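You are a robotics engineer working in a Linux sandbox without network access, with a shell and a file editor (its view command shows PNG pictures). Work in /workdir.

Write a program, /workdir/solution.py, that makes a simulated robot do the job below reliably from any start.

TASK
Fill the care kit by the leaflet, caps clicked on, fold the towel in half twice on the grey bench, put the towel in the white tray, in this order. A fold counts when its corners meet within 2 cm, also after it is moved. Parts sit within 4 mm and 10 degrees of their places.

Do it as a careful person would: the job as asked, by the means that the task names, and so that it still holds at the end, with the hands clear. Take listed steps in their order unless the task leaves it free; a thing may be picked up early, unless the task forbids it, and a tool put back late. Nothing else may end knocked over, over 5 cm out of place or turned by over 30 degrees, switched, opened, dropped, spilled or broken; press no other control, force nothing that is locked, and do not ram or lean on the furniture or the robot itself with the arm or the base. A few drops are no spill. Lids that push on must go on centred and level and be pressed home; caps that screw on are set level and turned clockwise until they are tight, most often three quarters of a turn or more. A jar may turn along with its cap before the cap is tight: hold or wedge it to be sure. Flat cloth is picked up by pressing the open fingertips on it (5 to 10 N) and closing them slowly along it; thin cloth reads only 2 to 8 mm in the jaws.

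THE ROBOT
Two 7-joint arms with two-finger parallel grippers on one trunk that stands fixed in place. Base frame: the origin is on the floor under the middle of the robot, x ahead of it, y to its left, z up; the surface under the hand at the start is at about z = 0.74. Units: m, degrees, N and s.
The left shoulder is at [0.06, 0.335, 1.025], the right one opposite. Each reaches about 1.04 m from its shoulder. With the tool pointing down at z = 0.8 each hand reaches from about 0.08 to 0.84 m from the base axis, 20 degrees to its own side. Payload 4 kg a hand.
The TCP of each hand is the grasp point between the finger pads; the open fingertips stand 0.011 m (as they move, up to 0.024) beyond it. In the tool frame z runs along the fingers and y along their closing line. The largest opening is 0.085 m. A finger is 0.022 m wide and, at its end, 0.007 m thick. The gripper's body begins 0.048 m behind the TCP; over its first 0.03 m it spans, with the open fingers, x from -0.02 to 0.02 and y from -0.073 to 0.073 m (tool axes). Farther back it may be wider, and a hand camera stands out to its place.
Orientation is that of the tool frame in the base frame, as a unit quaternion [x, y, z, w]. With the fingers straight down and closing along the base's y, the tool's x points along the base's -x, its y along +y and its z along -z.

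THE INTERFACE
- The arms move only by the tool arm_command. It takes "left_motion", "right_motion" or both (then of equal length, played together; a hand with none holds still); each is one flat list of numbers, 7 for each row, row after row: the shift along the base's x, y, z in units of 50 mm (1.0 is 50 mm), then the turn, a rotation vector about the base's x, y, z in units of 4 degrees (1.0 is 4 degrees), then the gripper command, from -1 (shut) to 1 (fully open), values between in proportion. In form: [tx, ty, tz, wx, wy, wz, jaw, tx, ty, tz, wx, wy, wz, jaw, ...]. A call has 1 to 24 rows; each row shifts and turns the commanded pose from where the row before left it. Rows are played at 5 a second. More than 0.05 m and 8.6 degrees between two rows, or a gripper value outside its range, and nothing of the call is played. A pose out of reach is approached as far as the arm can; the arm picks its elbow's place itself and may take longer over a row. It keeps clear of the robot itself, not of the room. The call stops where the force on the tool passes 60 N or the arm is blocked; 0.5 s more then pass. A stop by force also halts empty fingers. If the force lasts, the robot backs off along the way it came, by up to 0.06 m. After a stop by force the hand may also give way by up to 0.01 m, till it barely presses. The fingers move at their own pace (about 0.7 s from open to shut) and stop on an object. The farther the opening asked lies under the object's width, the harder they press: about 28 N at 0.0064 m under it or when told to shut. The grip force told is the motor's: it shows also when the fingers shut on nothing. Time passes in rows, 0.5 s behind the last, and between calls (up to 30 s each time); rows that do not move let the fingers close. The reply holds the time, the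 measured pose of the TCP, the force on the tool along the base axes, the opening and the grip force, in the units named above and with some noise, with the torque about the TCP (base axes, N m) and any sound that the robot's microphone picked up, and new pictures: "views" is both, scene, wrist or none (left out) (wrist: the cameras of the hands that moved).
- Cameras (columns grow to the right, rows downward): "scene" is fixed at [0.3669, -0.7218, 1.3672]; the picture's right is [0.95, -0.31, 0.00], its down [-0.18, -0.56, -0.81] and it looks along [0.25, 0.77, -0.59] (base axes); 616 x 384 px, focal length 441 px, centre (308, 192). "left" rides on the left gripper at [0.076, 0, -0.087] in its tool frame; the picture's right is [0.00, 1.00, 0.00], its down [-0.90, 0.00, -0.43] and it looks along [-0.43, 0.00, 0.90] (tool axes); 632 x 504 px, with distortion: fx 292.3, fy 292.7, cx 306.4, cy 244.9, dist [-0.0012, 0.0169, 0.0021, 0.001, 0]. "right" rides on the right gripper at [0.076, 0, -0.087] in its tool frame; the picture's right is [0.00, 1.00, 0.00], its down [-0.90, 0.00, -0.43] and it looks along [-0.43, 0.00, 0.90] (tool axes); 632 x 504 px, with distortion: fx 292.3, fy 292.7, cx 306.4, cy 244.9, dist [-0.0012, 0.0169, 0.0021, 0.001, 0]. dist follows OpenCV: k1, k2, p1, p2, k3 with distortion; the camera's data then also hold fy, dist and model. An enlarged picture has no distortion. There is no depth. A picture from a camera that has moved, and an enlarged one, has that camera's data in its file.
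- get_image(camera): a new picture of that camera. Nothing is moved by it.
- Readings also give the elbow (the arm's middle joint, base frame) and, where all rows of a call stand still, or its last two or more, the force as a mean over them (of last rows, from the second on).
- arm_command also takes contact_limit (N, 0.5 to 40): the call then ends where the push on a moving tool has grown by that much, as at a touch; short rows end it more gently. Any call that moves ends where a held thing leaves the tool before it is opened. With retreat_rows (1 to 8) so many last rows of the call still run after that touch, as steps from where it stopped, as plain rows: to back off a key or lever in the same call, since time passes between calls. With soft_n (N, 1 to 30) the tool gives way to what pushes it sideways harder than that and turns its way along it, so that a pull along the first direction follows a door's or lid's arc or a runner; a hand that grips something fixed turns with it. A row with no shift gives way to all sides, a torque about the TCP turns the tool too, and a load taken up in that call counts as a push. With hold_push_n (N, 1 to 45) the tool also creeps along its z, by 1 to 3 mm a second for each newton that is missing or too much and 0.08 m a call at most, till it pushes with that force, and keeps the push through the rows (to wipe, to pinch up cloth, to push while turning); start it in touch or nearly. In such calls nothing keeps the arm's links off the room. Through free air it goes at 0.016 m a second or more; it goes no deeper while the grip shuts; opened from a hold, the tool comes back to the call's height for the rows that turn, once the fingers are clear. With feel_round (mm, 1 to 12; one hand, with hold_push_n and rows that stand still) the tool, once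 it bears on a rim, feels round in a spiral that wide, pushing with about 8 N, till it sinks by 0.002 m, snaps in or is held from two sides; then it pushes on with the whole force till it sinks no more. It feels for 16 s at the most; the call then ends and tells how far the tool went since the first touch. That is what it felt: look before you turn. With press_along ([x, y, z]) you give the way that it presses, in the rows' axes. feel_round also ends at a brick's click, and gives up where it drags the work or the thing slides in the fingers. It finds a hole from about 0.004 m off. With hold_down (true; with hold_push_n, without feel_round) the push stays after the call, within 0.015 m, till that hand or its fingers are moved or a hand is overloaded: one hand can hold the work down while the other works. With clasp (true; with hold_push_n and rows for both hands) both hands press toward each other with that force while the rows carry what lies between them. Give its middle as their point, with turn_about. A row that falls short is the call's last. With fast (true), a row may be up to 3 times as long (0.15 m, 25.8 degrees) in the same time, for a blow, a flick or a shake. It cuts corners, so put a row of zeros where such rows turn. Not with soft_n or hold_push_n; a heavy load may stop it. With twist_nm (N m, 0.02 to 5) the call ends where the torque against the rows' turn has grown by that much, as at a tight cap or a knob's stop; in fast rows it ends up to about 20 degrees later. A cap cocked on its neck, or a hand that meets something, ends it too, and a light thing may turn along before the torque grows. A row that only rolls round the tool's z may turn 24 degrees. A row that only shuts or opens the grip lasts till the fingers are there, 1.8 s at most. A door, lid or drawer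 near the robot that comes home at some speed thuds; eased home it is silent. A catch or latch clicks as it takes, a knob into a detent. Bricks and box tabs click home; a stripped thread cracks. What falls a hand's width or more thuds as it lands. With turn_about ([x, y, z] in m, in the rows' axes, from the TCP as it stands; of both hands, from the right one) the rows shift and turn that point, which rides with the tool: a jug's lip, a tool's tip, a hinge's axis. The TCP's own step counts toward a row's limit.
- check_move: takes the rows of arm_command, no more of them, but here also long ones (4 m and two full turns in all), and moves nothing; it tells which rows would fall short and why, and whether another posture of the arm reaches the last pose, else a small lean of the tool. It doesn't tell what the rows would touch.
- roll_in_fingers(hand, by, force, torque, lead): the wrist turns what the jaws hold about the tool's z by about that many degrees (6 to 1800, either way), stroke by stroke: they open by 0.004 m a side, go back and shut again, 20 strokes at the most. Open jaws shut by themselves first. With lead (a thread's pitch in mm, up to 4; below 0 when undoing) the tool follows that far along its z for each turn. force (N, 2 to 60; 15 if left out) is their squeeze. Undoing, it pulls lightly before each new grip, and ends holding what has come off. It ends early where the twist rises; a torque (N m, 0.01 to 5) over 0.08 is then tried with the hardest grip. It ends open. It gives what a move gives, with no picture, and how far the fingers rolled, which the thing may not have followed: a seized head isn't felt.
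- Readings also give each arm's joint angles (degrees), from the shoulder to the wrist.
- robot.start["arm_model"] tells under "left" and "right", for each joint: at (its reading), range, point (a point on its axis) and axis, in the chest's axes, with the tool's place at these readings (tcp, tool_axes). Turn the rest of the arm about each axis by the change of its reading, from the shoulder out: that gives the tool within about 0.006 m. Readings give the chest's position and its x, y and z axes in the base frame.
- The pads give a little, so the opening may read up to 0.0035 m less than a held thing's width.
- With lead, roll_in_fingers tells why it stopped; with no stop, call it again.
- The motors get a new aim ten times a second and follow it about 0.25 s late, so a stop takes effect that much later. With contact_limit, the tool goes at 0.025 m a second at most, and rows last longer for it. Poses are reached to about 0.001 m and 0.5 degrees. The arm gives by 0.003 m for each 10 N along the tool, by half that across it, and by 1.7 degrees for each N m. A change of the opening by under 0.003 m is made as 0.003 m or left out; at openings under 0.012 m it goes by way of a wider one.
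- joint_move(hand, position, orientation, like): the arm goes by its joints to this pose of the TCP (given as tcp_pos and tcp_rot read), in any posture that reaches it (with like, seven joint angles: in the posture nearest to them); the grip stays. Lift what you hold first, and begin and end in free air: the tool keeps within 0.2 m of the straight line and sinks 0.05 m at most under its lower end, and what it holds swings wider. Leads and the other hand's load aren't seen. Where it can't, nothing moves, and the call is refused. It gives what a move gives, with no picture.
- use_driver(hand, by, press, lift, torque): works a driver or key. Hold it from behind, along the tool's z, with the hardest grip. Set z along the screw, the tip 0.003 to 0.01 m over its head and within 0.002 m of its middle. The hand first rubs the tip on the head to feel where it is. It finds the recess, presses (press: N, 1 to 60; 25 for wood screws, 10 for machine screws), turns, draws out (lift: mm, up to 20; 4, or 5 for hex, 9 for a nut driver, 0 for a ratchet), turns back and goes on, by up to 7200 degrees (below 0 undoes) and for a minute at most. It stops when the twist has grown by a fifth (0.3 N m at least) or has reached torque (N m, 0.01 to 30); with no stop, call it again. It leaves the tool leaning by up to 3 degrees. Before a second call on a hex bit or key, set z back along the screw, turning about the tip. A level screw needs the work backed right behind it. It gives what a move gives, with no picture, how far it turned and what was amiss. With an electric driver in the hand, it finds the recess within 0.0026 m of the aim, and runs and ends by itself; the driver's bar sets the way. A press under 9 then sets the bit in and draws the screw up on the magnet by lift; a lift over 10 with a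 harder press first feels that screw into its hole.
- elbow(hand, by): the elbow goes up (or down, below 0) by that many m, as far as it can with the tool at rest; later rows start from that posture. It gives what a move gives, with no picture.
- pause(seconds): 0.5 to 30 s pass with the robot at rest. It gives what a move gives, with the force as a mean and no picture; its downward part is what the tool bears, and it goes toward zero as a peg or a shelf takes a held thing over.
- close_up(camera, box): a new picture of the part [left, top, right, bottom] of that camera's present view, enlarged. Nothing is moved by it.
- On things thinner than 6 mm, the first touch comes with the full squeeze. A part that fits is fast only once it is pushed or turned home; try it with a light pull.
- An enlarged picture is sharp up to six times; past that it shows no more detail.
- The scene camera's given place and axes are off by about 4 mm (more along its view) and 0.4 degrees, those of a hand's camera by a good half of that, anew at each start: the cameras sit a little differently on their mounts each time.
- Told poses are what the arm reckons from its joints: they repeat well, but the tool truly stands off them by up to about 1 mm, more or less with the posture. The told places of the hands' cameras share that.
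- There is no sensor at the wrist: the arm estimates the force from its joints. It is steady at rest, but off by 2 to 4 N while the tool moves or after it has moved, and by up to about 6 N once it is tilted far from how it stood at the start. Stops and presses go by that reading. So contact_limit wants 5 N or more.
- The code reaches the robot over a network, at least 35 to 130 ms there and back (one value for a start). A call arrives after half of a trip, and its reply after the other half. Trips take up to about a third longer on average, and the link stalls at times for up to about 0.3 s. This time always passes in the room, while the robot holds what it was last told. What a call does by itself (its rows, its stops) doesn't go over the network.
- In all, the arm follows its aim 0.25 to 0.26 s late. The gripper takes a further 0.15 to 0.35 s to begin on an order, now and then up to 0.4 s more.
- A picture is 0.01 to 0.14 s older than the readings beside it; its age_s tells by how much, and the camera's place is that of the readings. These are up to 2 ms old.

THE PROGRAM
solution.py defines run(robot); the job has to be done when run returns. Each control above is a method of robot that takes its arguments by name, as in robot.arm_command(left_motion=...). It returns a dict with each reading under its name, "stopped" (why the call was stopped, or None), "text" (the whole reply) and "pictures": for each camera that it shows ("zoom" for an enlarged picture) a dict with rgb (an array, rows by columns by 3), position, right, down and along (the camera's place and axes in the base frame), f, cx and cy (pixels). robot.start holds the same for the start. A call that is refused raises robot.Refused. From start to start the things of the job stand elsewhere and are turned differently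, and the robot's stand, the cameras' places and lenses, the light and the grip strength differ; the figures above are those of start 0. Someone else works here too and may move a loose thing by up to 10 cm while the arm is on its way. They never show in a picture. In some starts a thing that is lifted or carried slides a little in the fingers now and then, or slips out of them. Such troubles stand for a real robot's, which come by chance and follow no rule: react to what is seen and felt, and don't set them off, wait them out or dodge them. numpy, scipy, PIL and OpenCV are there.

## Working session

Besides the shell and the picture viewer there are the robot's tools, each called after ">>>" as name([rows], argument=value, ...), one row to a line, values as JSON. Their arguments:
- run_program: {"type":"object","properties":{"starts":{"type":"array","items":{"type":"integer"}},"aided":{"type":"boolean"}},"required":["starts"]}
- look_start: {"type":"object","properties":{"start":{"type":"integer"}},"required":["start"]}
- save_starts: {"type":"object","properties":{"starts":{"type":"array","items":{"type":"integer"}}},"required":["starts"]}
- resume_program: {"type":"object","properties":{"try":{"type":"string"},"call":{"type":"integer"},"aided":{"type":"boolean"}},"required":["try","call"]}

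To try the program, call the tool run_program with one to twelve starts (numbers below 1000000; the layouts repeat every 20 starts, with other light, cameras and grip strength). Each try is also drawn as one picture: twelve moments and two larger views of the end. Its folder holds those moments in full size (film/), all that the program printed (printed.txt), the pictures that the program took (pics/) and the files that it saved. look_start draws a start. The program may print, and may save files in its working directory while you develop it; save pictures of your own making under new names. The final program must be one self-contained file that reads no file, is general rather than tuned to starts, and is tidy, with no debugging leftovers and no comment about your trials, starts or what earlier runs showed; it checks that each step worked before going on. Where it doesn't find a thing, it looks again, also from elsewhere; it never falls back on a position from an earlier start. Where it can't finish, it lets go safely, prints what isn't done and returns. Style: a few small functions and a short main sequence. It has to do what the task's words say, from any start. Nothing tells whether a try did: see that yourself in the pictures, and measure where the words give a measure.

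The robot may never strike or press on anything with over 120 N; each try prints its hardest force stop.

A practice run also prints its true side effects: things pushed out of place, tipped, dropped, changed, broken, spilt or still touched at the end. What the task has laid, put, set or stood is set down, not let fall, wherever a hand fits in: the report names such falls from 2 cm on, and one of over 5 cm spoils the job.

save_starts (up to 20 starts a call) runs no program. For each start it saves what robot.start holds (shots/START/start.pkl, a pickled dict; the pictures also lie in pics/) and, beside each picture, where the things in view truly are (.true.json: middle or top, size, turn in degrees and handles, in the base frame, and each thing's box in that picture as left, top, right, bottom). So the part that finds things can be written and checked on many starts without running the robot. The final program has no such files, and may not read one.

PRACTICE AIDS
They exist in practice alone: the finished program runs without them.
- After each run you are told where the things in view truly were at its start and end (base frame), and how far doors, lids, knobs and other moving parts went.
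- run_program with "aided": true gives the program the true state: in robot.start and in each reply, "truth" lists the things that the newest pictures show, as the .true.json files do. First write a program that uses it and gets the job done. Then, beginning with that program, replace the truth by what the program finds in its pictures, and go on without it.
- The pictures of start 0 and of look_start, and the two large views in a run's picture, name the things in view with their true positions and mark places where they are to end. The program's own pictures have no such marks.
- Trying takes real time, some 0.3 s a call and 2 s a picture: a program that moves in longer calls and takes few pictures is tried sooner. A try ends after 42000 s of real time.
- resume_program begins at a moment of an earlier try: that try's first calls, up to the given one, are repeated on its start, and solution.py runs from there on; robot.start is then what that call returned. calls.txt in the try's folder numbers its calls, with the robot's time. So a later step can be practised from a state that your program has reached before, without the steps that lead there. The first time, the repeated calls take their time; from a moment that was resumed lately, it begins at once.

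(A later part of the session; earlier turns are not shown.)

```bash
cd /workdir && cat src/b_kit.py
```

```text
# ---------------------------------------------------------------- the kit

FLOOR_Z = BENCH_Z + 0.004
RIM_Z = BENCH_Z + 0.022
TRAY_HALF = np.array([0.100, 0.155])
FOAM_EDGE = 0.0422
INSIDE = TRAY_HALF - 0.0025
HOLE_Z = FLOOR_Z + 0.002
POCKET = np.array([0.0, (FOAM_EDGE - INSIDE[1]) / 2])
CLEAR_Z = FLOOR_Z + 0.108
HOVER_Z = CLEAR_Z + 0.025
JAW_PLAY = 0.014
HUES = {"red": 2, "orange": 28, "yellow": 50, "green": 124, "blue": -141, "purple": -87}


class Part:
    """A round part. Its shape is a list of rings (height, radius, colour up to the next ring), in mm.
    It goes into the foam hole at hole, in the tray's frame, or onto the part named by onto."""

    def __init__(self, name, shape, grip, hole=None, onto=None, seat=0.0):
        self.name, self.onto = name, onto
        self.rings = np.array([ring[:2] for ring in shape]) / 1000
        self.colours = [ring[2] for ring in shape]
        self.mark = next(colour for colour in self.colours if colour in HUES)
        self.height = self.rings[-1, 0]
        self.grip, self.seat = grip / 1000, seat / 1000
        self.width = 2 * self.radius(self.grip)
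        self.hole = None if hole is None else np.array(hole) / 1000

    def radius(self, above):
        """The largest radius from a height upward."""
        z, r = self.rings.T
        return max(np.interp(above, z, r), r[z >= above].max(initial=0.0)) if above < self.height else 0.0


def cap_shape(radius, height, colour):
    return [(0, radius, colour), (height - 1.3, radius, colour), (height, radius - 1.3, colour)]


PARTS = [
    Part("mist bottle", [(0, 15, "white"), (20, 15, "blue"), (46, 15, "white"), (50, 15, "white"), (55, 9.3, "white"),
                         (63, 9, "white"), (64, 6, "white"), (74, 5.6, "white")], 27, hole=(-64, 124.2)),
    Part("blower", [(0, 17.5, "black"), (20, 17.5, "black"), (30, 20.7, "black"), (40, 21, "black"), (50, 18.5, "black"),
                    (58, 12.5, "black"), (63, 6, "red"), (92, 2, "red")], 30, hole=(0, 123.7)),
    Part("dropper", [(0, 11.5, "white"), (20, 11.5, "green"), (38, 11.5, "white"), (40, 11.5, "white"), (44, 6.5, "white"),
                     (50, 6.3, "white"), (53, 3.2, "white"), (60, 1.7, "white")], 22, hole=(64, 123.8)),
    Part("swab tube", [(0, 13, "yellow"), (24, 13, "yellow"), (52, 13, "white"), (62, 13, "white")], 32, hole=(64, 70.3)),
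    Part("brush", [(0, 10, "purple"), (34, 10, "purple"), (36, 7.7, "white"), (42.5, 7.5, "white"), (43, 5.7, "black"),
                   (51, 6.4, "black"), (58, 4.2, "black")], 21, hole=(0, 68.3)),
    Part("grease pot", [(0, 16, "white"), (16, 16, "orange"), (25, 16, "white"), (27, 16, "white"), (28, 13.5, "white"),
                        (34, 13.3, "white")], 19, hole=(-64, 70.4)),
    Part("purple cap", cap_shape(10, 26, "purple"), 8, onto="brush", seat=36),
    Part("orange lid", cap_shape(16.5, 11, "orange"), 2.5, onto="grease pot", seat=28),
    Part("green cap", cap_shape(9, 20, "green"), 5, onto="dropper", seat=44),
    Part("blue cap", cap_shape(12, 24, "blue"), 7, onto="mist bottle", seat=54),
]
PART = {part.name: part for part in PARTS}


def foam_template(yaw, cell):
    """The foam with its holes and a margin round it, as a plan."""
    middle = (FOAM_EDGE + INSIDE[1]) / 2
    xy = to_frame(np.array([0.0, 0.0, yaw]), Plan((0, 0), 0.13, cell, 0.0).points)
    beyond = (np.abs(xy) - [INSIDE[0], INSIDE[1] - middle]).max(axis=-1)
    image = np.where(beyond < 0, 1.0, -1.0) * (beyond < 0.018)
    for part in PARTS:
        if part.hole is not None:
            image[np.linalg.norm(xy - part.hole + [0.0, middle], axis=-1) < part.rings[0, 1]] = 0.0
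    return image.astype(np.float32), middle


def tray_edges(tray, camera):
    """The steps from dark to light at the rim and the foam."""
    xs, ys = np.linspace(-0.085, 0.085, 30), np.linspace(-0.14, 0.14, 50)
    foam_z = FLOOR_Z if to_frame(tray, camera)[1] < FOAM_EDGE else RIM_Z
    return ([(side * INSIDE[0], y, RIM_Z, side, 0) for side in (-1, 1) for y in ys]
            + [(x, side * INSIDE[1], RIM_Z, 0, side) for side in (-1, 1) for x in xs]
            + [(x, FOAM_EDGE, foam_z, 0, -1) for x in xs])


def find_tray(picture):
    """The tray's (x, y, yaw) from its foam and rim, or None."""
    plan = Plan((0.55, -0.2), 0.7, 0.004, RIM_Z)
    rgb = balanced(picture, blur=1.5)
    foam = (np.abs(np.log(rgb[..., 2] / rgb[..., 0]) - 0.17) < 0.13) & (np.abs(rgb[..., 1] - 0.48) < 0.27)
    foam = plan.draw(picture, foam.astype(np.float32) - 0.4) * in_view(picture, project(picture, plan.points))
    guesses = []
    for yaw in range(0, 180, 4):
        template, middle = foam_template(yaw, plan.cell)
        fit = cv2.matchTemplate(foam, template / np.abs(template).sum(), cv2.TM_CCORR)
        index = np.array(np.unravel_index(fit.argmax(), fit.shape)) + len(template) // 2
        guesses += [(fit.max(), (*plan.place(index) - middle * heading(y + 90), y)) for y in (yaw, yaw + 180)]
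    fits = [fit_edges(tray_edges, [picture], np.array(tray), np.zeros(6), 0.012) for _, tray in sorted(guesses)[-4:]]
    tray, _, share = max(fits, key=lambda fit: fit[2])
    return tray if share > 0.6 else None


def colour_maps(picture):
    """For each colour's name, how much each pixel looks like it, from 0 to 1."""
    rgb = np.log(balanced(picture, blur=0.6))
    warm, lime = rgb[..., 0] - rgb[..., 1:].mean(axis=-1), 0.866 * (rgb[..., 1] - rgb[..., 2])
    hue = np.degrees(np.arctan2(lime, warm))
    vivid = np.clip((np.hypot(warm, lime) - 0.15) / 0.1, 0, 1)
    dark = np.clip((-0.75 - rgb.max(axis=-1)) / 0.3, 0, 1)
    maps = {name: vivid * np.exp(-(wrap(hue - own) / 18) ** 4) for name, own in HUES.items()}
    return dict(maps, black=dark, white=(1 - vivid) * (1 - dark))


def likeness(part, picture, feet):
    """For each foot place, how well the part's colours fit there (up to 1), and whether it is in view."""
    if "maps" not in picture:
        picture["maps"] = colour_maps(picture)
    maps = picture["maps"]
    sight = picture["position"] - feet - part.height / 2 * UP
    sight /= np.linalg.norm(sight, axis=1, keepdims=True)
    facing = np.arctan2(sight[:, 1], sight[:, 0])[:, None]

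    def seen(colour, z, r, angles):
        turn = facing + np.radians(angles)
        points = feet[:, None] + np.stack([r * np.cos(turn), r * np.sin(turn), np.full(turn.shape, z)], axis=-1)
        return sample(maps[colour], project(picture, points)).mean(axis=1)

    sums = {colour: np.zeros((2, len(feet))) for colour in part.colours}
    rings = np.vstack([part.rings, [part.height, 0.0]])
    for colour, low, high in zip(part.colours, rings, rings[1:]):
        area = np.maximum((high - low)[0] * np.linalg.norm(sight[:, :2], axis=1) - (high - low)[1] * sight[:, 2], 0.0)
        for share in (0.25, 0.75):
            sums[colour] += [area * seen(colour, *(low + share * (high - low)), [-50, -20, 20, 50]), area]
    score = np.prod([(0.1 + 0.9 * total / (area + 1e-5)) ** (0.5 if colour == "white" else 1)
                     for colour, (total, area) in sums.items()], axis=0)
    z = part.rings[part.colours.index(part.mark), 0]
    around = seen(part.mark, z, part.radius(z) + 0.005, [-90, -45, 0, 45, 90]) * 0.7
    around += seen(part.mark, part.height, part.radius(z) + 0.005, [-135, 135, 180]) * 0.3
    return score * (1 - around), in_view(picture, project(picture, feet + part.height / 2 * UP))


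def edge_field(image, soft):
    """Edges as vectors of doubled direction, so that their polarity does not count."""
    image = cv2.GaussianBlur(image.astype(np.float32), (0, 0), 1.5)
    gy, gx = np.gradient(image, axis=(0, 1))
    field = np.stack([(gx * gx - gy * gy).sum(axis=-1), (2 * gx * gy).sum(axis=-1)], axis=-1)
    size = np.sqrt(np.linalg.norm(field, axis=-1, keepdims=True))
    return field / (size * (size + soft) + 1e-9)


def fit_part(part, picture, foot, axes=((1, 0, 0), (0, 1, 0)), reach=0.006):
    """The foot's place, shifted along two axes till the part's outline lies on the picture's edges,
    and how strong those edges are (up to 1)."""
    turn = np.radians(np.arange(0, 360, 7.5))
    hidden = RIM_Z - HOLE_Z if foot[2] == HOLE_Z else 0.0
    rings = np.array([at_height(r * np.stack([np.cos(turn), np.sin(turn)], axis=1), max(z, hidden)) for z, r in part.rings])
    middle = part.height * 0.6 * UP
    pixel = np.linalg.norm(foot + middle - picture["position"]) / picture["f"] / 3
    for margin in (int(reach / pixel), 5):
        circles = project(picture, foot + rings)
        corner = np.floor(circles.min(axis=(0, 1))) - 4
        size = np.minimum(3 * (np.ceil(circles.max(axis=(0, 1))) + 4 - corner), 900).astype(int)
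        drawing = np.zeros((size[1], size[0], 8), np.float32)
        for k, colour in enumerate(part.colours):
            hull = cv2.convexHull(np.round(((circles[k:k + 2].reshape(-1, 2) - corner) * 3 - 0.5) * 16).astype(np.int32))
            drawing[cv2.fillConvexPoly(np.zeros(size[::-1], np.uint8), hull, 1, shift=4) > 0] = np.eye(8)[part.colours.index(colour)]
        template = edge_field(drawing, 1.0)
        grid = (np.moveaxis(np.indices(size + 2 * margin), 0, -1).transpose(1, 0, 2) - margin + 0.5) / 3 + corner
        fit = cv2.matchTemplate(edge_field(sample(np.sqrt(picture["rgb"].astype(np.float32)), grid), 0.25), template, cv2.TM_CCORR)
        peak = np.array(np.unravel_index(fit.argmax(), fit.shape))
        near = np.linalg.norm(np.moveaxis(np.indices(fit.shape), 0, -1) - peak, axis=-1) < 4
        shift = (np.array(ndimage.center_of_mass(near * np.maximum(fit - 0.85 * fit.max(), 1e-9)))[::-1] - margin) / 3
        slopes = (project(picture, foot + middle + 0.001 * np.array(axes)) - project(picture, foot + middle)) / 0.001
        foot = foot + np.linalg.solve(slopes.T, shift) @ np.array(axes)
    return foot, fit.max() / np.linalg.norm(template, axis=-1).sum()


def find_part(part, pictures, tray, others):
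    """Where the part stands in or round the tray, clear of the other parts' feet, or None."""
    feet = Plan(tray[:2], 0.29, 0.003, BENCH_Z).points.reshape(-1, 3)
    within = to_frame(tray, feet)
    feet[:, 2] = np.select([(np.abs(within) > TRAY_HALF).any(axis=1), within[:, 1] < FOAM_EDGE], [BENCH_Z, FLOOR_Z], RIM_Z)
    if part.hole is not None:
        feet[np.linalg.norm(within - part.hole, axis=1) < 0.004, 2] = HOLE_Z
    for foot in others:
        feet = feet[np.linalg.norm(feet[:, :2] - foot[:2], axis=1) > part.width / 2 + 0.008]
    scores, seen = np.transpose([np.hstack([likeness(part, picture, some) for some in np.array_split(feet, 3)])
                                 for picture in pictures], (1, 0, 2))
    score = np.sort(scores * seen, axis=0)[-2:].mean(axis=0)
    found = []
    for _ in range(3):
        k = score.argmax()
        fits = [fit_part(part, picture, feet[k]) for picture, visible in zip(pictures, seen[:, k]) if visible]
        if fits:
            foot, edges = max(fits, key=lambda fit: fit[1])
            found.append((score[k] * edges ** 2, foot))
        score[np.linalg.norm(feet - feet[k], axis=1) < 0.015] = 0.0
    worth, foot = max(found, key=lambda f: f[0], default=(0.0, None))
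    print("  found", part.name, [round(float(f[0]), 3) for f in found])
    return foot if worth > 0.03 else None


def see_part(part, picture, foot, **options):
    """The foot's exact place if the part stands about there, else None."""
    foot, edges = fit_part(part, picture, foot, **options)
    like, visible = likeness(part, picture, foot[None])
    print("  see", part.name, round(float(edges), 2), round(float(like[0]), 2))
    return foot if edges > 0.25 and like[0] > 0.15 else None


def grip_pose(part, foot, yaw, tilt):
    """The pose that grips a standing part, with the hand tilted toward its camera by tilt degrees."""
    p = pose(foot, yaw, tilt * heading(yaw), part.width + JAW_PLAY)
    low_corner = 0.011 * abs(np.sin(np.radians(tilt)))
    return changed(p, (part.grip + low_corner) * UP - finger_length(part.width) * rotation(p).apply(UP))


def hand_gaps(xy, grip, opening, posts):
    """For each box of a hand turned as in grip: how far above the fingertips it begins, and its level
    distance to each post (x, y, top, radius) when the fingertips stand at xy."""
    half, axes = opening / 2, np.array([-heading(grip[3]), heading(grip[3] + 90)])
    slope = np.sin(np.radians(-grip[4:6] @ axes[0]))
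    d = (posts[:, :2] - xy[..., None, :2]) @ axes.T
    for rise, out, *size in ((0.0, 0.0, 0.011, half + 0.008), (0.022, 0.0, 0.014, half + 0.018), (0.036, 0.0, 0.02, half + 0.031),
                             (0.06, 0.0, 0.02, 0.068), (0.078, 0.0, 0.05, 0.068), (0.078, 0.06, 0.05, 0.068)):
        beyond = np.abs(d - [out + (rise + 0.01) * slope, 0.0]) - size
        yield rise - out * slope - (size[0] - 0.011) * abs(slope), np.linalg.norm(np.maximum(beyond, 0.0), axis=-1) - posts[:, 3]


def low_route(part, hand, grip, source, target, posts):
    """Places for a held part's foot that lead from over source, where the hand's pose is grip,
    to over target as low as the posts allow."""
    plan = Plan((source + target) / 2, np.linalg.norm(source - target) / 2 + 0.03, 0.005, source[2])
    reach = np.linalg.norm(plan.points[..., None, :2] - posts[:, :2], axis=-1) - posts[:, 3] - part.radius(0.0)
    needed = np.max([np.where(gap < 0.009, posts[:, 2] - rise - part.grip, RIM_Z).max(axis=-1, initial=RIM_Z)
                     for rise, gap in [(-part.grip, reach), *hand_gaps(plan.points, grip, part.width, posts)]], axis=0) + 0.01
    length = stretch(hand, grip, at_height(plan.points, needed) - source)
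    awkward = (length < ARM_FOLDED) | (length > ARM_REACH)
    corners = plan.points[::2, ::2].reshape(-1, 3)[:, :2]
    heights, costs = [], 0.0
    for end in (source, target):
        cells = tuple(np.moveaxis(np.round(plan.index(np.linspace(end[:2], corners, 50))).astype(int), -1, 0))
        heights.append(needed[cells].max(axis=0))
        costs += (np.linalg.norm(corners - end[:2], axis=1) + 0.02) * (heights[-1] - FLOOR_Z) + awkward[cells].sum(axis=0)
    k = np.argmin(costs)
    return [at_height(xy, z[k]) for xy, z in zip((source, corners[k], corners[k], target), np.repeat(heights, 2, axis=0))]


class Kit:
    """Fills the kit with the right hand."""

    def __init__(self, arms):
        self.arms, self.hand = arms, "right"
        self.tray = None
        self.loose = {}
        self.placed = {}
        self.grip, self.offset = None, np.zeros(3)
        self.skews = itertools.cycle([0, 20, -20])

    def go(self, *poses, **options):
        return self.arms.go(self.hand, *[within_reach(self.hand, p) for p in poses], **options)

    def look(self, *poses, **options):
        """Move, and return the hand's picture from there."""
        self.go(*poses, rest=1, views="wrist", **options)
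        return self.arms.seen(self.hand)

    def rise(self, z):
        here = self.arms.pose[self.hand]
        if here[2] < z - 0.01:
            self.go(changed(here, z=min(here[2] + 0.04, z)), changed(here, z=z), step=0.03)

    def views_round(self, tray, distance):
        """Pictures of a place from three sides, then of both ends of the tray from low down."""
        hand, opening = self.hand, self.arms.pose[self.hand][6]
        yaws = easy_yaw(hand, tray) + np.array([-95, 0, 95]) + next(self.skews)
        if self.arms.pose[hand][3] > yaws[1]:
            yaws = yaws[::-1]
        poses = [view_pose(hand, at_height(from_frame(tray, [0.0, y]), RIM_Z), distance, yaw, lean, 16, opening)
                 for yaw, y, lean in zip(yaws, (0.0, -0.04, 0.0), (-10, -4, -10))]
        poses += [pose(at_height(from_frame(tray, [0.0, y]), HOVER_Z + distance - 0.3), yaw, opening=opening)
                  for yaw, y in ((yaws[2], -0.1), (yaws[2], 0.1), (yaws[1], 0.1))]
        self.rise(CLEAR_Z + 0.1)
        for p in poses:
            self.look(p, step=0.05)
            yield self.arms.reply["pictures"][hand]

    def survey_tray(self):
        """Find the tray, and measure it and the camera's mounting in pictures from all round it."""
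        pictures = list(self.arms.reply.get("pictures", {}).values())[::-1]
        searches = [np.array([x, y, 0.0]) for x, y in ((0.5, -0.3), (0.45, 0.0), (0.45, -0.55))]
        for _ in range(6):
            found = next((tray for tray in map(find_tray, pictures) if tray is not None), None)
            guess = self.tray if found is None else found
            if guess is None and not searches:
                break
            pictures = list(self.views_round(searches.pop(0), 0.42) if guess is None else self.views_round(guess, 0.32))
            self.tray = None
            if guess is not None:
                tray, mount, share = fit_edges(tray_edges, pictures, guess, self.arms.mount[self.hand], 0.012)
                print("survey", tray.round(4).tolist(), (mount * 1000).round(1), round(share, 2))
                if share > 0.7:
                    self.tray, self.arms.mount[self.hand] = tray, mount
                    return [remounted(picture, mount) for picture in pictures]
        raise Failed("the tray was not found")

    def survey(self):
        """Find the tray and every part that is not yet in its place."""
        pictures = self.survey_tray()
        self.loose = {}
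        for part in sorted(PARTS, key=lambda p: (p.name != "orange lid", p.onto is not None)):
            if part.name not in self.placed:
                foot = find_part(part, pictures, self.tray, self.feet().values())
                if foot is not None:
                    self.loose[part.name] = foot

    def feet(self):
        return dict(self.loose, **{name: at_height(from_frame(self.tray, p), p[2]) for name, p in self.placed.items()})

    def place_of(self, part):
        if part.onto:
            return self.feet()[part.onto] + part.seat * UP
        return at_height(from_frame(self.tray, part.hole), HOLE_Z)

    def follow_tray(self, picture):
        """Measure the tray anew. False if it is no longer where it was."""
        tray, _, share = fit_edges(tray_edges, [picture], self.tray, np.zeros(6), 0.005)
        print("  tray", ((tray - self.tray) * [1000, 1000, 1]).round(1), round(share, 2))
        if share > 0.5:
            self.tray = tray
        return share > 0.5

    def locate_tray(self):
        """Where the tray stands now. The hand comes back to where it waits."""
        waiting = self.arms.pose[self.hand]
        view = view_pose(self.hand, at_height(self.tray, RIM_Z), 0.36, easy_yaw(self.hand, self.tray), -4, 16)
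        if not self.follow_tray(self.look(view, step=0.05)):
            self.survey_tray()
            self.rise(waiting[2])
        self.go(waiting, step=0.05)
        return self.tray

    def posts(self, *without):
        """The parts as upright posts: x, y, top and radius."""
        return np.array([(*foot[:2], foot[2] + z, PART[name].radius(z - 0.005))
                         for name, foot in self.feet().items() if name not in without
                         for z in np.arange(PART[name].height, 0.0, -0.005)]).reshape(-1, 4)

    def choose_grip(self, part, source, target):
        """The yaw and tilt that reach both places and keep the hand clearest of the walls and the other parts."""
        wall = [(x, y) for x in np.linspace(-1, 1, 41) for y in (-1, 1, FOAM_EDGE / INSIDE[1])]
        wall += [(x, y) for x in (-1, 1) for y in np.linspace(-1, 1, 61)]
        posts = np.vstack([self.posts(part.name, part.onto), [(*xy, RIM_Z - 0.003, 0.0) for xy in from_frame(self.tray, wall * INSIDE)]])
        way = np.linspace(0.0, target - source, 6)
        way = np.vstack([way, way + 0.08 * UP])
        choices = []
        for yaw in easy_yaw(self.hand, source) + np.arange(-120, 121, 4.0):
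            for tilt in sorted(range(-21, 22, 3), key=abs):
                grip = grip_pose(part, source, yaw, tilt)
                length = stretch(self.hand, grip, way)
                strain = max(ARM_FOLDED + 0.006 - length.min(), length.max() + 0.004 - ARM_REACH, 0.0)
                if strain == 0.0:
                    break
            gap = min(gap[posts[:, 2] > foot[2] + part.grip + rise - 0.003].min(initial=0.012)
                      for foot in (source, target) for rise, gap in hand_gaps(foot, grip, grip[6], posts))
            choices.append((gap - 10 * strain - 3e-4 * abs(tilt) - 1e-5 * abs(yaw - self.arms.pose[self.hand][3]), yaw, tilt))
        print("  grip", np.round(max(choices), 4).tolist())
        return max(choices)[1:]

    def holds(self, part):
        return abs(self.arms.width(self.hand) - part.width) < 0.004

    def holding(self, foot):
        """The pose that has the held part's foot at a place."""
        return np.r_[foot - rotation(self.grip).apply(self.offset), self.grip[3:]]

    def pick(self, part):
        """Look at the part from above and again between the fingers, then grip it. Returns its place."""
        foot = self.loose[part.name]
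        turn = self.choose_grip(part, foot, self.place_of(part))
        self.rise(HOVER_Z)
        foot = see_part(part, self.look(changed(grip_pose(part, foot, *turn), z=HOVER_Z), step=0.05), foot)
        if foot is None:
            return None
        grip = grip_pose(part, foot, *turn)
        self.go(changed(grip, 0.05 * UP), step=0.03)
        picture = self.look(grip, step=0.01, contact_limit=10)
        foot = None if self.arms.reply["stopped"] else see_part(part, picture, foot, reach=0.004)
        if foot is None:
            return None
        self.grip = changed(grip, opening=part.width - 0.007)
        self.go(self.grip)
        self.offset = rotation(grip).inv().apply(foot - self.arms.position(self.hand)) * [1, 0, 1]
        return foot if self.holds(part) else None

    def carry(self, part, source, target):
        """Take the held part from over one place to over another. Returns the picture from there."""
        route = low_route(part, self.hand, self.holding(source), source, target, self.posts(part.name))
        print("  route", [round(float(p[2] - FLOOR_Z), 3) for p in route[1:3]])
        return self.look(*map(self.holding, route), step=0.02)

    def aim(self, part, picture):
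        """Where the held part's foot has to go, by the picture from just over its place; None if
        the part is askew in the fingers or the place is not there."""
        turn = rotation(self.arms.pose[self.hand])
        held = self.arms.position(self.hand) + turn.apply(self.offset)
        seen = see_part(part, picture, held, axes=(turn.apply([0, 1, 0]), UP), reach=0.01)
        if seen is None or not self.follow_tray(picture):
            return None
        target = self.place_of(part)
        if part.onto:
            base = see_part(PART[part.onto], picture, self.feet()[part.onto], reach=0.003)
            target = target if base is None else base + part.seat * UP
        print("  aim", (turn.inv().apply([seen - held, target - self.place_of(part)]) * 1000).round(1).tolist())
        self.note(part, target - seen)
        return target - (seen - held) * [1, 1, seen[2] < held[2] - 0.003]

    def note(self, part, shift):
        pass

    def lower(self, goal, force, step=0.004):
        """Go down to a touch. Returns how far above the goal that was."""
        self.go(changed(goal, -0.006 * UP), step=step, contact_limit=force)
        return self.arms.position(self.hand)[2] - goal[2]

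    def snapped(self):
        return "snap" in self.arms.reply["text"]

    def put(self, part, target):
        """Lower the held part into its hole or onto its neck. Returns whether it went home."""
        goal = self.holding(target)
        self.go(changed(goal, z=self.arms.pose[self.hand][2]))
        above = self.lower(goal, 7)
        print("  above", round(above, 4))
        if above > 0.006:
            self.go(self.arms.pose[self.hand], rest=2, hold_push_n=8, feel_round=4, press_along=[0.0, 0.0, -1.0])
            self.arms.sync(self.hand)
            print("  felt")
        if part.onto and not self.snapped():
            self.lower(changed(self.arms.pose[self.hand], z=goal[2] - 0.008), 15, 0.002)
        return self.snapped() or not part.onto

    def release(self, part):
        """Let go and go up. Returns the picture from there."""
        self.go(changed(self.arms.pose[self.hand], opening=part.width + JAW_PLAY))
        here = self.arms.pose[self.hand]
        return self.look(changed(here, 0.04 * UP), changed(here, z=HOVER_Z), step=0.03)

    def press(self, part):
        """Press a cap home with the shut fingertips. Returns whether it clicked."""
        top = within_reach(self.hand, pose(self.place_of(part) + (part.height + finger_length(0.0)) * UP, self.grip[3], opening=0.0))
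        top[:2] -= finger_length(0.0) * rotation(top).apply(UP)[:2]
        self.go(changed(top, z=HOVER_Z), rest=1)
        self.go(changed(top, 0.015 * UP), step=0.02)
        for force in (30, 40):
            self.lower(changed(top, -0.025 * UP), force, 0.003)
            if self.snapped():
                break
        clicked = self.snapped()
        self.rise(HOVER_Z)
        return clicked

    def fit(self, part):
        """One try at bringing a part to its place, checked by eye."""
        source = self.pick(part)
        if source is None:
            self.release(part)
            return False
        picture = self.carry(part, source, self.place_of(part))
        target = self.aim(part, picture) if self.holds(part) else None
        if target is None:
            if self.holds(part):
                self.carry(part, self.place_of(part), source)
                self.lower(self.holding(source), 7)
            self.release(part)
            return False
        del self.loose[part.name]
        home = self.put(part, target)
        picture = self.release(part)
        self.follow_tray(picture)
        foot = see_part(part, picture, self.place_of(part))
        if foot is None or np.linalg.norm(foot - self.place_of(part)) > 0.004 or not (home or self.press(part)):
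            return False
        self.placed[part.name] = np.r_[to_frame(self.tray, foot), foot[2]]
        return True

    def fill(self):
        self.survey()
        for part in PARTS:
            for _ in range(4):
                print(part.name)
                if part.name in self.loose and self.fit(part):
                    break
                self.survey()
            else:
                raise Failed(f"the {part.name} is not in its place")
```

```bash
cd /workdir && cat z2.py pv2.py tl2.py dev.py; ls runs | tail -5; ls runs/056* | head -40
```

```text
"""z2.py ncols width  RUN_start:tag:cam[:w] ...  (tag may be regex; cam scene/left/right; w = wide picture)"""
import sys,glob,pickle,re,numpy as np,cv2
from sol import project
cols,W=int(sys.argv[1]),int(sys.argv[2]); tiles=[]
for a in sys.argv[3:]:
    run,tag,cams,*w=a.split(':')
    r,ss=run.split('_')
    for s in ss.split(','):
      for f in sorted(glob.glob(f'runs/{r}_start{s}/snap_*.pkl')):
        name=f.split('snap_')[-1][:-4]
        if not re.fullmatch(r'(\d+_)?('+tag+')(_\\w+)?',name): continue
        d=pickle.load(open(f,'rb'))
        for cam in cams.split(','):
            p=d['wide' if w else 'zoom'].get(cam)
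            if p is None: continue
            im=p['rgb'][:,:,::-1].copy(); k=W/im.shape[1]; im=cv2.resize(im,(W,int(W*0.8)),interpolation=cv2.INTER_AREA); ky=im.shape[0]/p['rgb'].shape[0]
            for j,(u,v) in enumerate(project(p,d['corners'])):
                if abs(u)<5000 and abs(v)<5000: cv2.circle(im,(int(u*k),int(v*ky)),2,[(0,0,255),(0,255,0),(255,0,0),(255,0,255)][j],-1)
            cv2.putText(im,f'{s} {name} {cam[0]}',(3,12),0,0.42,(0,0,0),3); cv2.putText(im,f'{s} {name} {cam[0]}',(3,12),0,0.42,(255,255,255),1)
            tiles.append(im)
while len(tiles)%cols: tiles.append(tiles[0]*0)
cv2.imwrite('viz/a.png',np.vstack([np.hstack(tiles[i:i+cols]) for i in range(0,len(tiles),cols)]))
print(len(tiles))
"""pv2.py ncols width half 'RUN_s1,s2:tagregex:cam:cornerindex|m[:nth]' : plan views round one own corner"""
import sys,glob,pickle,re,numpy as np,cv2
from sol import *
cols,W,half=int(sys.argv[1]),int(sys.argv[2]),float(sys.argv[3]); tiles=[]
for a in sys.argv[4:]:
    run,tag,cam,which,*lim=a.split(':'); r,ss=run.split('_')
    for s in ss.split(','):
        fs=[f for f in sorted(glob.glob(f'runs/{r}_start{s}/snap_*.pkl')) if re.fullmatch(r'(\d+_)?('+tag+')',f.split('snap_')[-1][:-4])]
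        if lim: fs=[fs[int(k)] for k in lim[0].split(',') if -len(fs)<=int(k)<len(fs)]
        for f in fs:
            d=pickle.load(open(f,'rb')); c=d['corners']; p=d['zoom'].get(cam) or d['wide'].get(cam)
            if p is None: continue
            ctr=c.mean(0) if which=='m' else c[int(which)]
            plan=Plan(ctr,half,2*half/W,BENCH_Z+0.003); im=plan.draw(p,p['rgb'])[::-1,::-1,::-1][:W,:W].copy()
            for j,k in enumerate(c):
                pp=p['position']; g=pp+(k-pp)*(plan.z-pp[2])/(k[2]-pp[2]); i,jj=plan.size-1-plan.index(g)
                if abs(i)<5000 and abs(jj)<5000: cv2.circle(im,(int(jj),int(i)),2,[(0,0,255),(0,255,0),(255,0,0),(255,0,255)][j],-1)
            t=f"{s} {f.split('snap_')[-1][:-4]} z{((c[:,2]-.74)*1000).round().astype(int).tolist()}"; cv2.putText(im,t,(3,12),0,0.42,(0,0,0),3); cv2.putText(im,t,(3,12),0,0.42,(255,255,255),1); tiles.append(im)
while len(tiles)%cols: tiles.append(tiles[0]*0)
cv2.imwrite('viz/a.png',np.vstack([np.hstack(tiles[i:i+cols]) for i in range(0,len(tiles),cols)])); print(len(tiles))
import sys,re,glob,ast,numpy as np
run=sys.argv[1]; pat=re.compile(sys.argv[2]); starts=sys.argv[3:]
for d in sorted(glob.glob(f'runs/{run}_start*')):
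    if starts and d.split('start')[-1] not in starts: continue
    L=open(d+'/log.txt').read().split('\n'); print('==',d.split('_')[-1])
    on=not any(l.startswith('KIT') for l in L)
    for i,l in enumerate(L):
        if l.startswith('KIT'): on=True
        if not on or not pat.search(l): continue
        m=re.match(r'(.*?)\s+t([\d.]+) real',l)
        if m:
            w=re.findall(r' w([\d.]+)',l); c=L[i+1].strip(); 
            try:
                c=ast.literal_eval(c[:c.index(']]')+2]); c=' '.join(f'{x},{y},{z}' for x,y,z in c)
            except Exception: c=''
            print(f' {m[1]} t{float(m[2]):.0f} w{w[0]}/{w[1]} {c}')
        else: print(' '+l.strip()[:170])
import time, json, glob, os, sys, numpy as np, cv2
T0=time.time()
LOG=open('log.txt','a') if 'runs/' in os.getcwd() else sys.stdout
def log(*a):
    print(*a,file=LOG,flush=True)
def truth(r,name,key='centre'):
    for x in r.get('truth') or []:
        if x['name']==name and key in x: return x
def note(self,tag):
    r=self.arms.reply; t=truth(r,'towel')
    log(f"{tag:10s} t{r['t']:.1f} real{time.time()-T0:.0f} stop={str(r['stopped'])[:40]}",*[f"|{h[0]} {np.round(r[h+'_tcp_pos'],3).tolist()} F{r[h+'_force']} w{r[h+'_gripper_width']*1000:.1f}" for h in('left','right')])
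    if t: log('     ',(np.array(t['own_corners'])*1000-[0,0,740]).round().astype(int).tolist(),t['lies_open'],t['top_z'])
def loadpic(f):
    d=json.load(open(f[:-4]+'.json')); d={k:(np.array(v) if isinstance(v,list) else v) for k,v in d.items()}
    d['rgb']=cv2.imread(f)[:,:,::-1].copy(); return d
def start_no():
    return int(os.getcwd().split('start')[-1])
BENCH={0:(.748,-.236),1:(.648,-.286),2:(.698,-.336),3:(.748,-.336),4:(.698,-.286),5:(.598,-.336),6:(.748,-.186),7:(.798,-.386),8:(.598,-.336),9:(.748,-.236),10:(.598,-.386),11:(.598,-.386),12:(.598,-.336),13:(.698,-.336),14:(.698,-.286),15:(.648,-.336),16:(.748,-.336),17:(.748,-.236),18:(.648,-.186),19:(.648,-.286)}
def install(sol):
    sol.print=log
    if hasattr(sol,'Towel'): sol.Towel.note=note
    if hasattr(sol,'Kit'): sol.Kit.note=kitnote
    play=sol.Arms.play
    def p(self,paths,**o):
        why=play(self,paths,**o)
        if why and 'as was asked' not in why:
            log('!!',why,{h:np.round(v[-1],3).tolist() for h,v in paths.items()}); (lambda *a: None)('!!',[l for l in self.reply['text'].split('\n') if not any(k in l for k in('chest','torque','elbow:','grip','tcp_rot'))])
        return why
    sol.Arms.play=p
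def watch(robot,arms):
    """log every call with a sound, and things that moved while not held (aided only)"""
    TR={t['name']:t for t in robot.start.get('truth') or [] if 'centre' in t}; HELD={}
    cmd=robot.arm_command; JL=open('joints.jsonl','a')
    def arm_command(**k):
        r=cmd(**k)
        JL.write(json.dumps({'t':r['t'],'stop':r['stopped'],'opt':{a:b for a,b in k.items() if 'motion' not in a},'rows':max(len(v) for a,v in k.items() if 'motion' in a)//7,**{h:{'p':r[h+'_tcp_pos'],'q':r[h+'_tcp_rot'],'j':r[h+'_joint angles'],'e':r[h+'_elbow'],'f':r[h+'_force'],'w':r[h+'_gripper_width']} for h in('left','right') if h+'_motion' in k},'text':r['text'].split('\n')[:2]})+'\n'); JL.flush()
        snd=[l for l in r['text'].split('\n') if 'heard' in l]
        if snd: log('   ',snd,r['t'])
        for t in r.get('truth') or []:
            if 'centre' not in t or t['name']=='towel': continue
            old=TR.get(t['name']); TR[t['name']]=t; n=t['name']
            rel=np.subtract(t['centre'],r['right_tcp_pos'])
            if np.linalg.norm(rel[:2])<0.012 and r['right_grip_force']>8: TR[n]=None
            elif old and np.linalg.norm(np.subtract(old['centre'],t['centre']))>0.003: log('  MOVED',n,old['centre'],t['centre'],old['yaw'],t['yaw'],t['tilt'],'t',r['t'],'tcp',r['right_tcp_pos'])
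        return r
    robot.arm_command=arm_command

def kitnote(self,part,shift):
    import kd,sol
    r=self.arms.reply; a=truth(r,kd.NAMES[part.name])
    if not a: return
    if part.onto: b=np.array(truth(r,kd.NAMES[part.onto])['centre'][:2])
    else: return log('  true tilt',a['tilt'])
    R=sol.rotation(self.arms.pose['right']).inv()
    log('  aimerr',(R.apply(sol.at_height(shift[:2]-(b-a['centre'][:2]),0.))*1000).round(1)[:2].tolist(),a['tilt'])

PICS={}
def count_pics(robot):
    """keep the newest truth, so that pictures can be paired with it"""
    for name in('arm_command','get_image','close_up'):
        def wrap(f):
            def g(**k):
                r=f(**k)
                if r.get('pictures'): PICS.update(r['pictures']); PICS['truth']=truth(r,'towel') or PICS.get('truth')
                return r
            return g
        setattr(robot,name,wrap(getattr(robot,name)))
def snap(arms,tag,hand,corner,out):
    import pickle
    n=len(glob.glob('snap_*.pkl'))
    pickle.dump(dict(tag=tag,hand=hand,corner=corner,out=out,wide=PICS[hand],zoom=PICS['zoom'],truth=truth(arms.reply,'towel')),open(f'snap_{n:02d}.pkl','wb'))
056_start207
056_start208
056_start210
056_start212
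056_start218
runs/056_start200:
calls.txt
film
film.png
joints.jsonl
log.txt
pics
printed.txt
snap_00_look.pkl
snap_01_lifted.pkl
snap_02_look.pkl
snap_03_lifted.pkl
snap_04_look.pkl
snap_05_lifted.pkl
snap_06_look.pkl
snap_07_find.pkl
snap_08_find.pkl
snap_09_find.pkl
snap_10_gripped.pkl
snap_11_lifted.pkl
snap_12_look.pkl
snap_13_find.pkl
snap_14_find.pkl
snap_15_find.pkl
snap_16_gripped.pkl
snap_17_lifted.pkl
snap_18_arc.pkl
solution.py

runs/056_start201:
calls.txt
film
film.png
joints.jsonl
log.txt
pics
printed.txt
snap_00_look.pkl
snap_01_lifted.pkl
snap_02_look.pkl
```

```bash
cd /workdir && python3 z2.py 4 400 '056_201,202,204,205,208,210,212,218:offered:right:w' && python3 tl2.py 056 'left off|right off|offered|passed|gripped' 201 202 204 205 208 210 212 218 | awk '/==/{print; next} {a[NR]=$0; print}' | grep -A12 -E "^==" | head -0; for s in 201 202 204 205 208 210 212 218; do echo == $s; grep -E "left off|right off|tip err" runs/056_start$s/log.txt | tail -5; done
```

```text
16
== 201
    left off [[-39, 1, -10], [-49, -6, -26]] w 2.5
    left off [[-53, -1, -32], [-36, 5, -19], [-46, 7, -34], [-52, -13, -22]] w 4.0
   tip err [6, -9, 8]
    right off [[-31, 35, -4], [-2, -1, -3], [-22, -1, -22], [-25, 39, 19]] w 3.2
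    right off [[-26, 35, -14], [-11, 0, -2], [-30, -3, -22], [-32, 40, 21]] w 3.2
== 202
    left off [[-50, -2, -22], [-55, -7, -24]] w 2.8
    left off [[-48, 4, -37], [-45, 10, -34], [-42, 12, -36], [-47, -12, -30]] w 4.4
   tip err [1, -1, 1]
    right off [[-29, 3, -29], [-13, -3, -3], [-26, -29, -7], [-25, 28, 6]] w 2.4
    right off [[-37, -1, -29], [-20, -12, -10], [-33, -30, -4], [-32, 29, 1]] w 2.4
== 204
    left off [[-50, -1, -23], [-57, -5, -23]] w 2.3
    left off [[-48, 7, -31], [-47, 8, -27], [-44, 15, -36], [-48, -12, -27]] w 3.9
   tip err [2, -2, 6]
    right off [[-20, 0, -26], [-8, -1, -22], [-26, -30, 0], [-22, 29, 8]] w 2.3
    right off [[-29, 5, -26], [-14, -1, -21], [-34, -31, 1], [-29, 30, 2]] w 2.9
== 205
    left off [[-51, -6, -21], [-55, -10, -24]] w 2.6
    left off [[-49, 1, -33], [-47, 8, -30], [-45, 13, -35], [-50, -10, -25]] w 4.3
   tip err [0, -6, 5]
    right off [[-37, 10, -13], [-17, 0, -27], [-24, -4, -25], [-35, 20, 17]] w 2.3
    right off [[-46, 26, -1], [-25, 1, -25], [-32, -4, -24], [-39, 31, 20]] w 2.3
== 208
    left off [[-20, 0, -24]] w 2.0
    left off [[-47, -5, -25], [-55, -8, -22]] w 2.4
    left off [[-47, 3, -36], [-43, 3, -28], [-41, 9, -36], [-56, -11, -25]] w 4.3
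   tip err [6, -1, 2]
    right off [[-24, 1, -29], [-18, 0, -23], [-26, -5, -20], [-23, 31, 35]] w 3.6
== 210
    left off [[-40, -2, -7], [-56, -12, -22]] w 2.4
    left off [[-47, 9, -32], [-31, 9, -14], [-41, 17, -34], [-48, -12, -27]] w 4.0
   tip err [1, 0, 4]
    right off [[-23, -1, -28], [-6, -1, -4], [-24, -29, -2], [-14, 29, -3]] w 2.9
    right off [[-31, -2, -28], [-14, -3, -5], [-32, -29, -4], [-29, 30, 4]] w 2.4
== 212
    left off [[-24, -7, -20]] w 1.7
    left off [[-62, -8, -8], [-57, -11, -23]] w 2.3
    left off [[-52, 1, -37], [-35, 7, -38], [-43, 4, -33], [-46, -9, -28]] w 4.0
   tip err [-3, -6, 6]
    right off [[-26, 3, -6], [-30, -3, -13], [-24, -2, -22], [-24, 22, 19]] w 5.0
== 218
    left off [[-21, -8, -23]] w 1.5
    left off [[-47, -8, -21], [-55, -11, -22]] w 2.7
    left off [[-49, -1, -32], [-48, 9, -22], [-45, 10, -31], [-51, -11, -21]] w 4.5
   tip err [7, -7, 10]
    right off [[-21, 6, -22], [-6, 1, -26], [-22, -1, -21], [-18, 3, -2]] w 5.1
```

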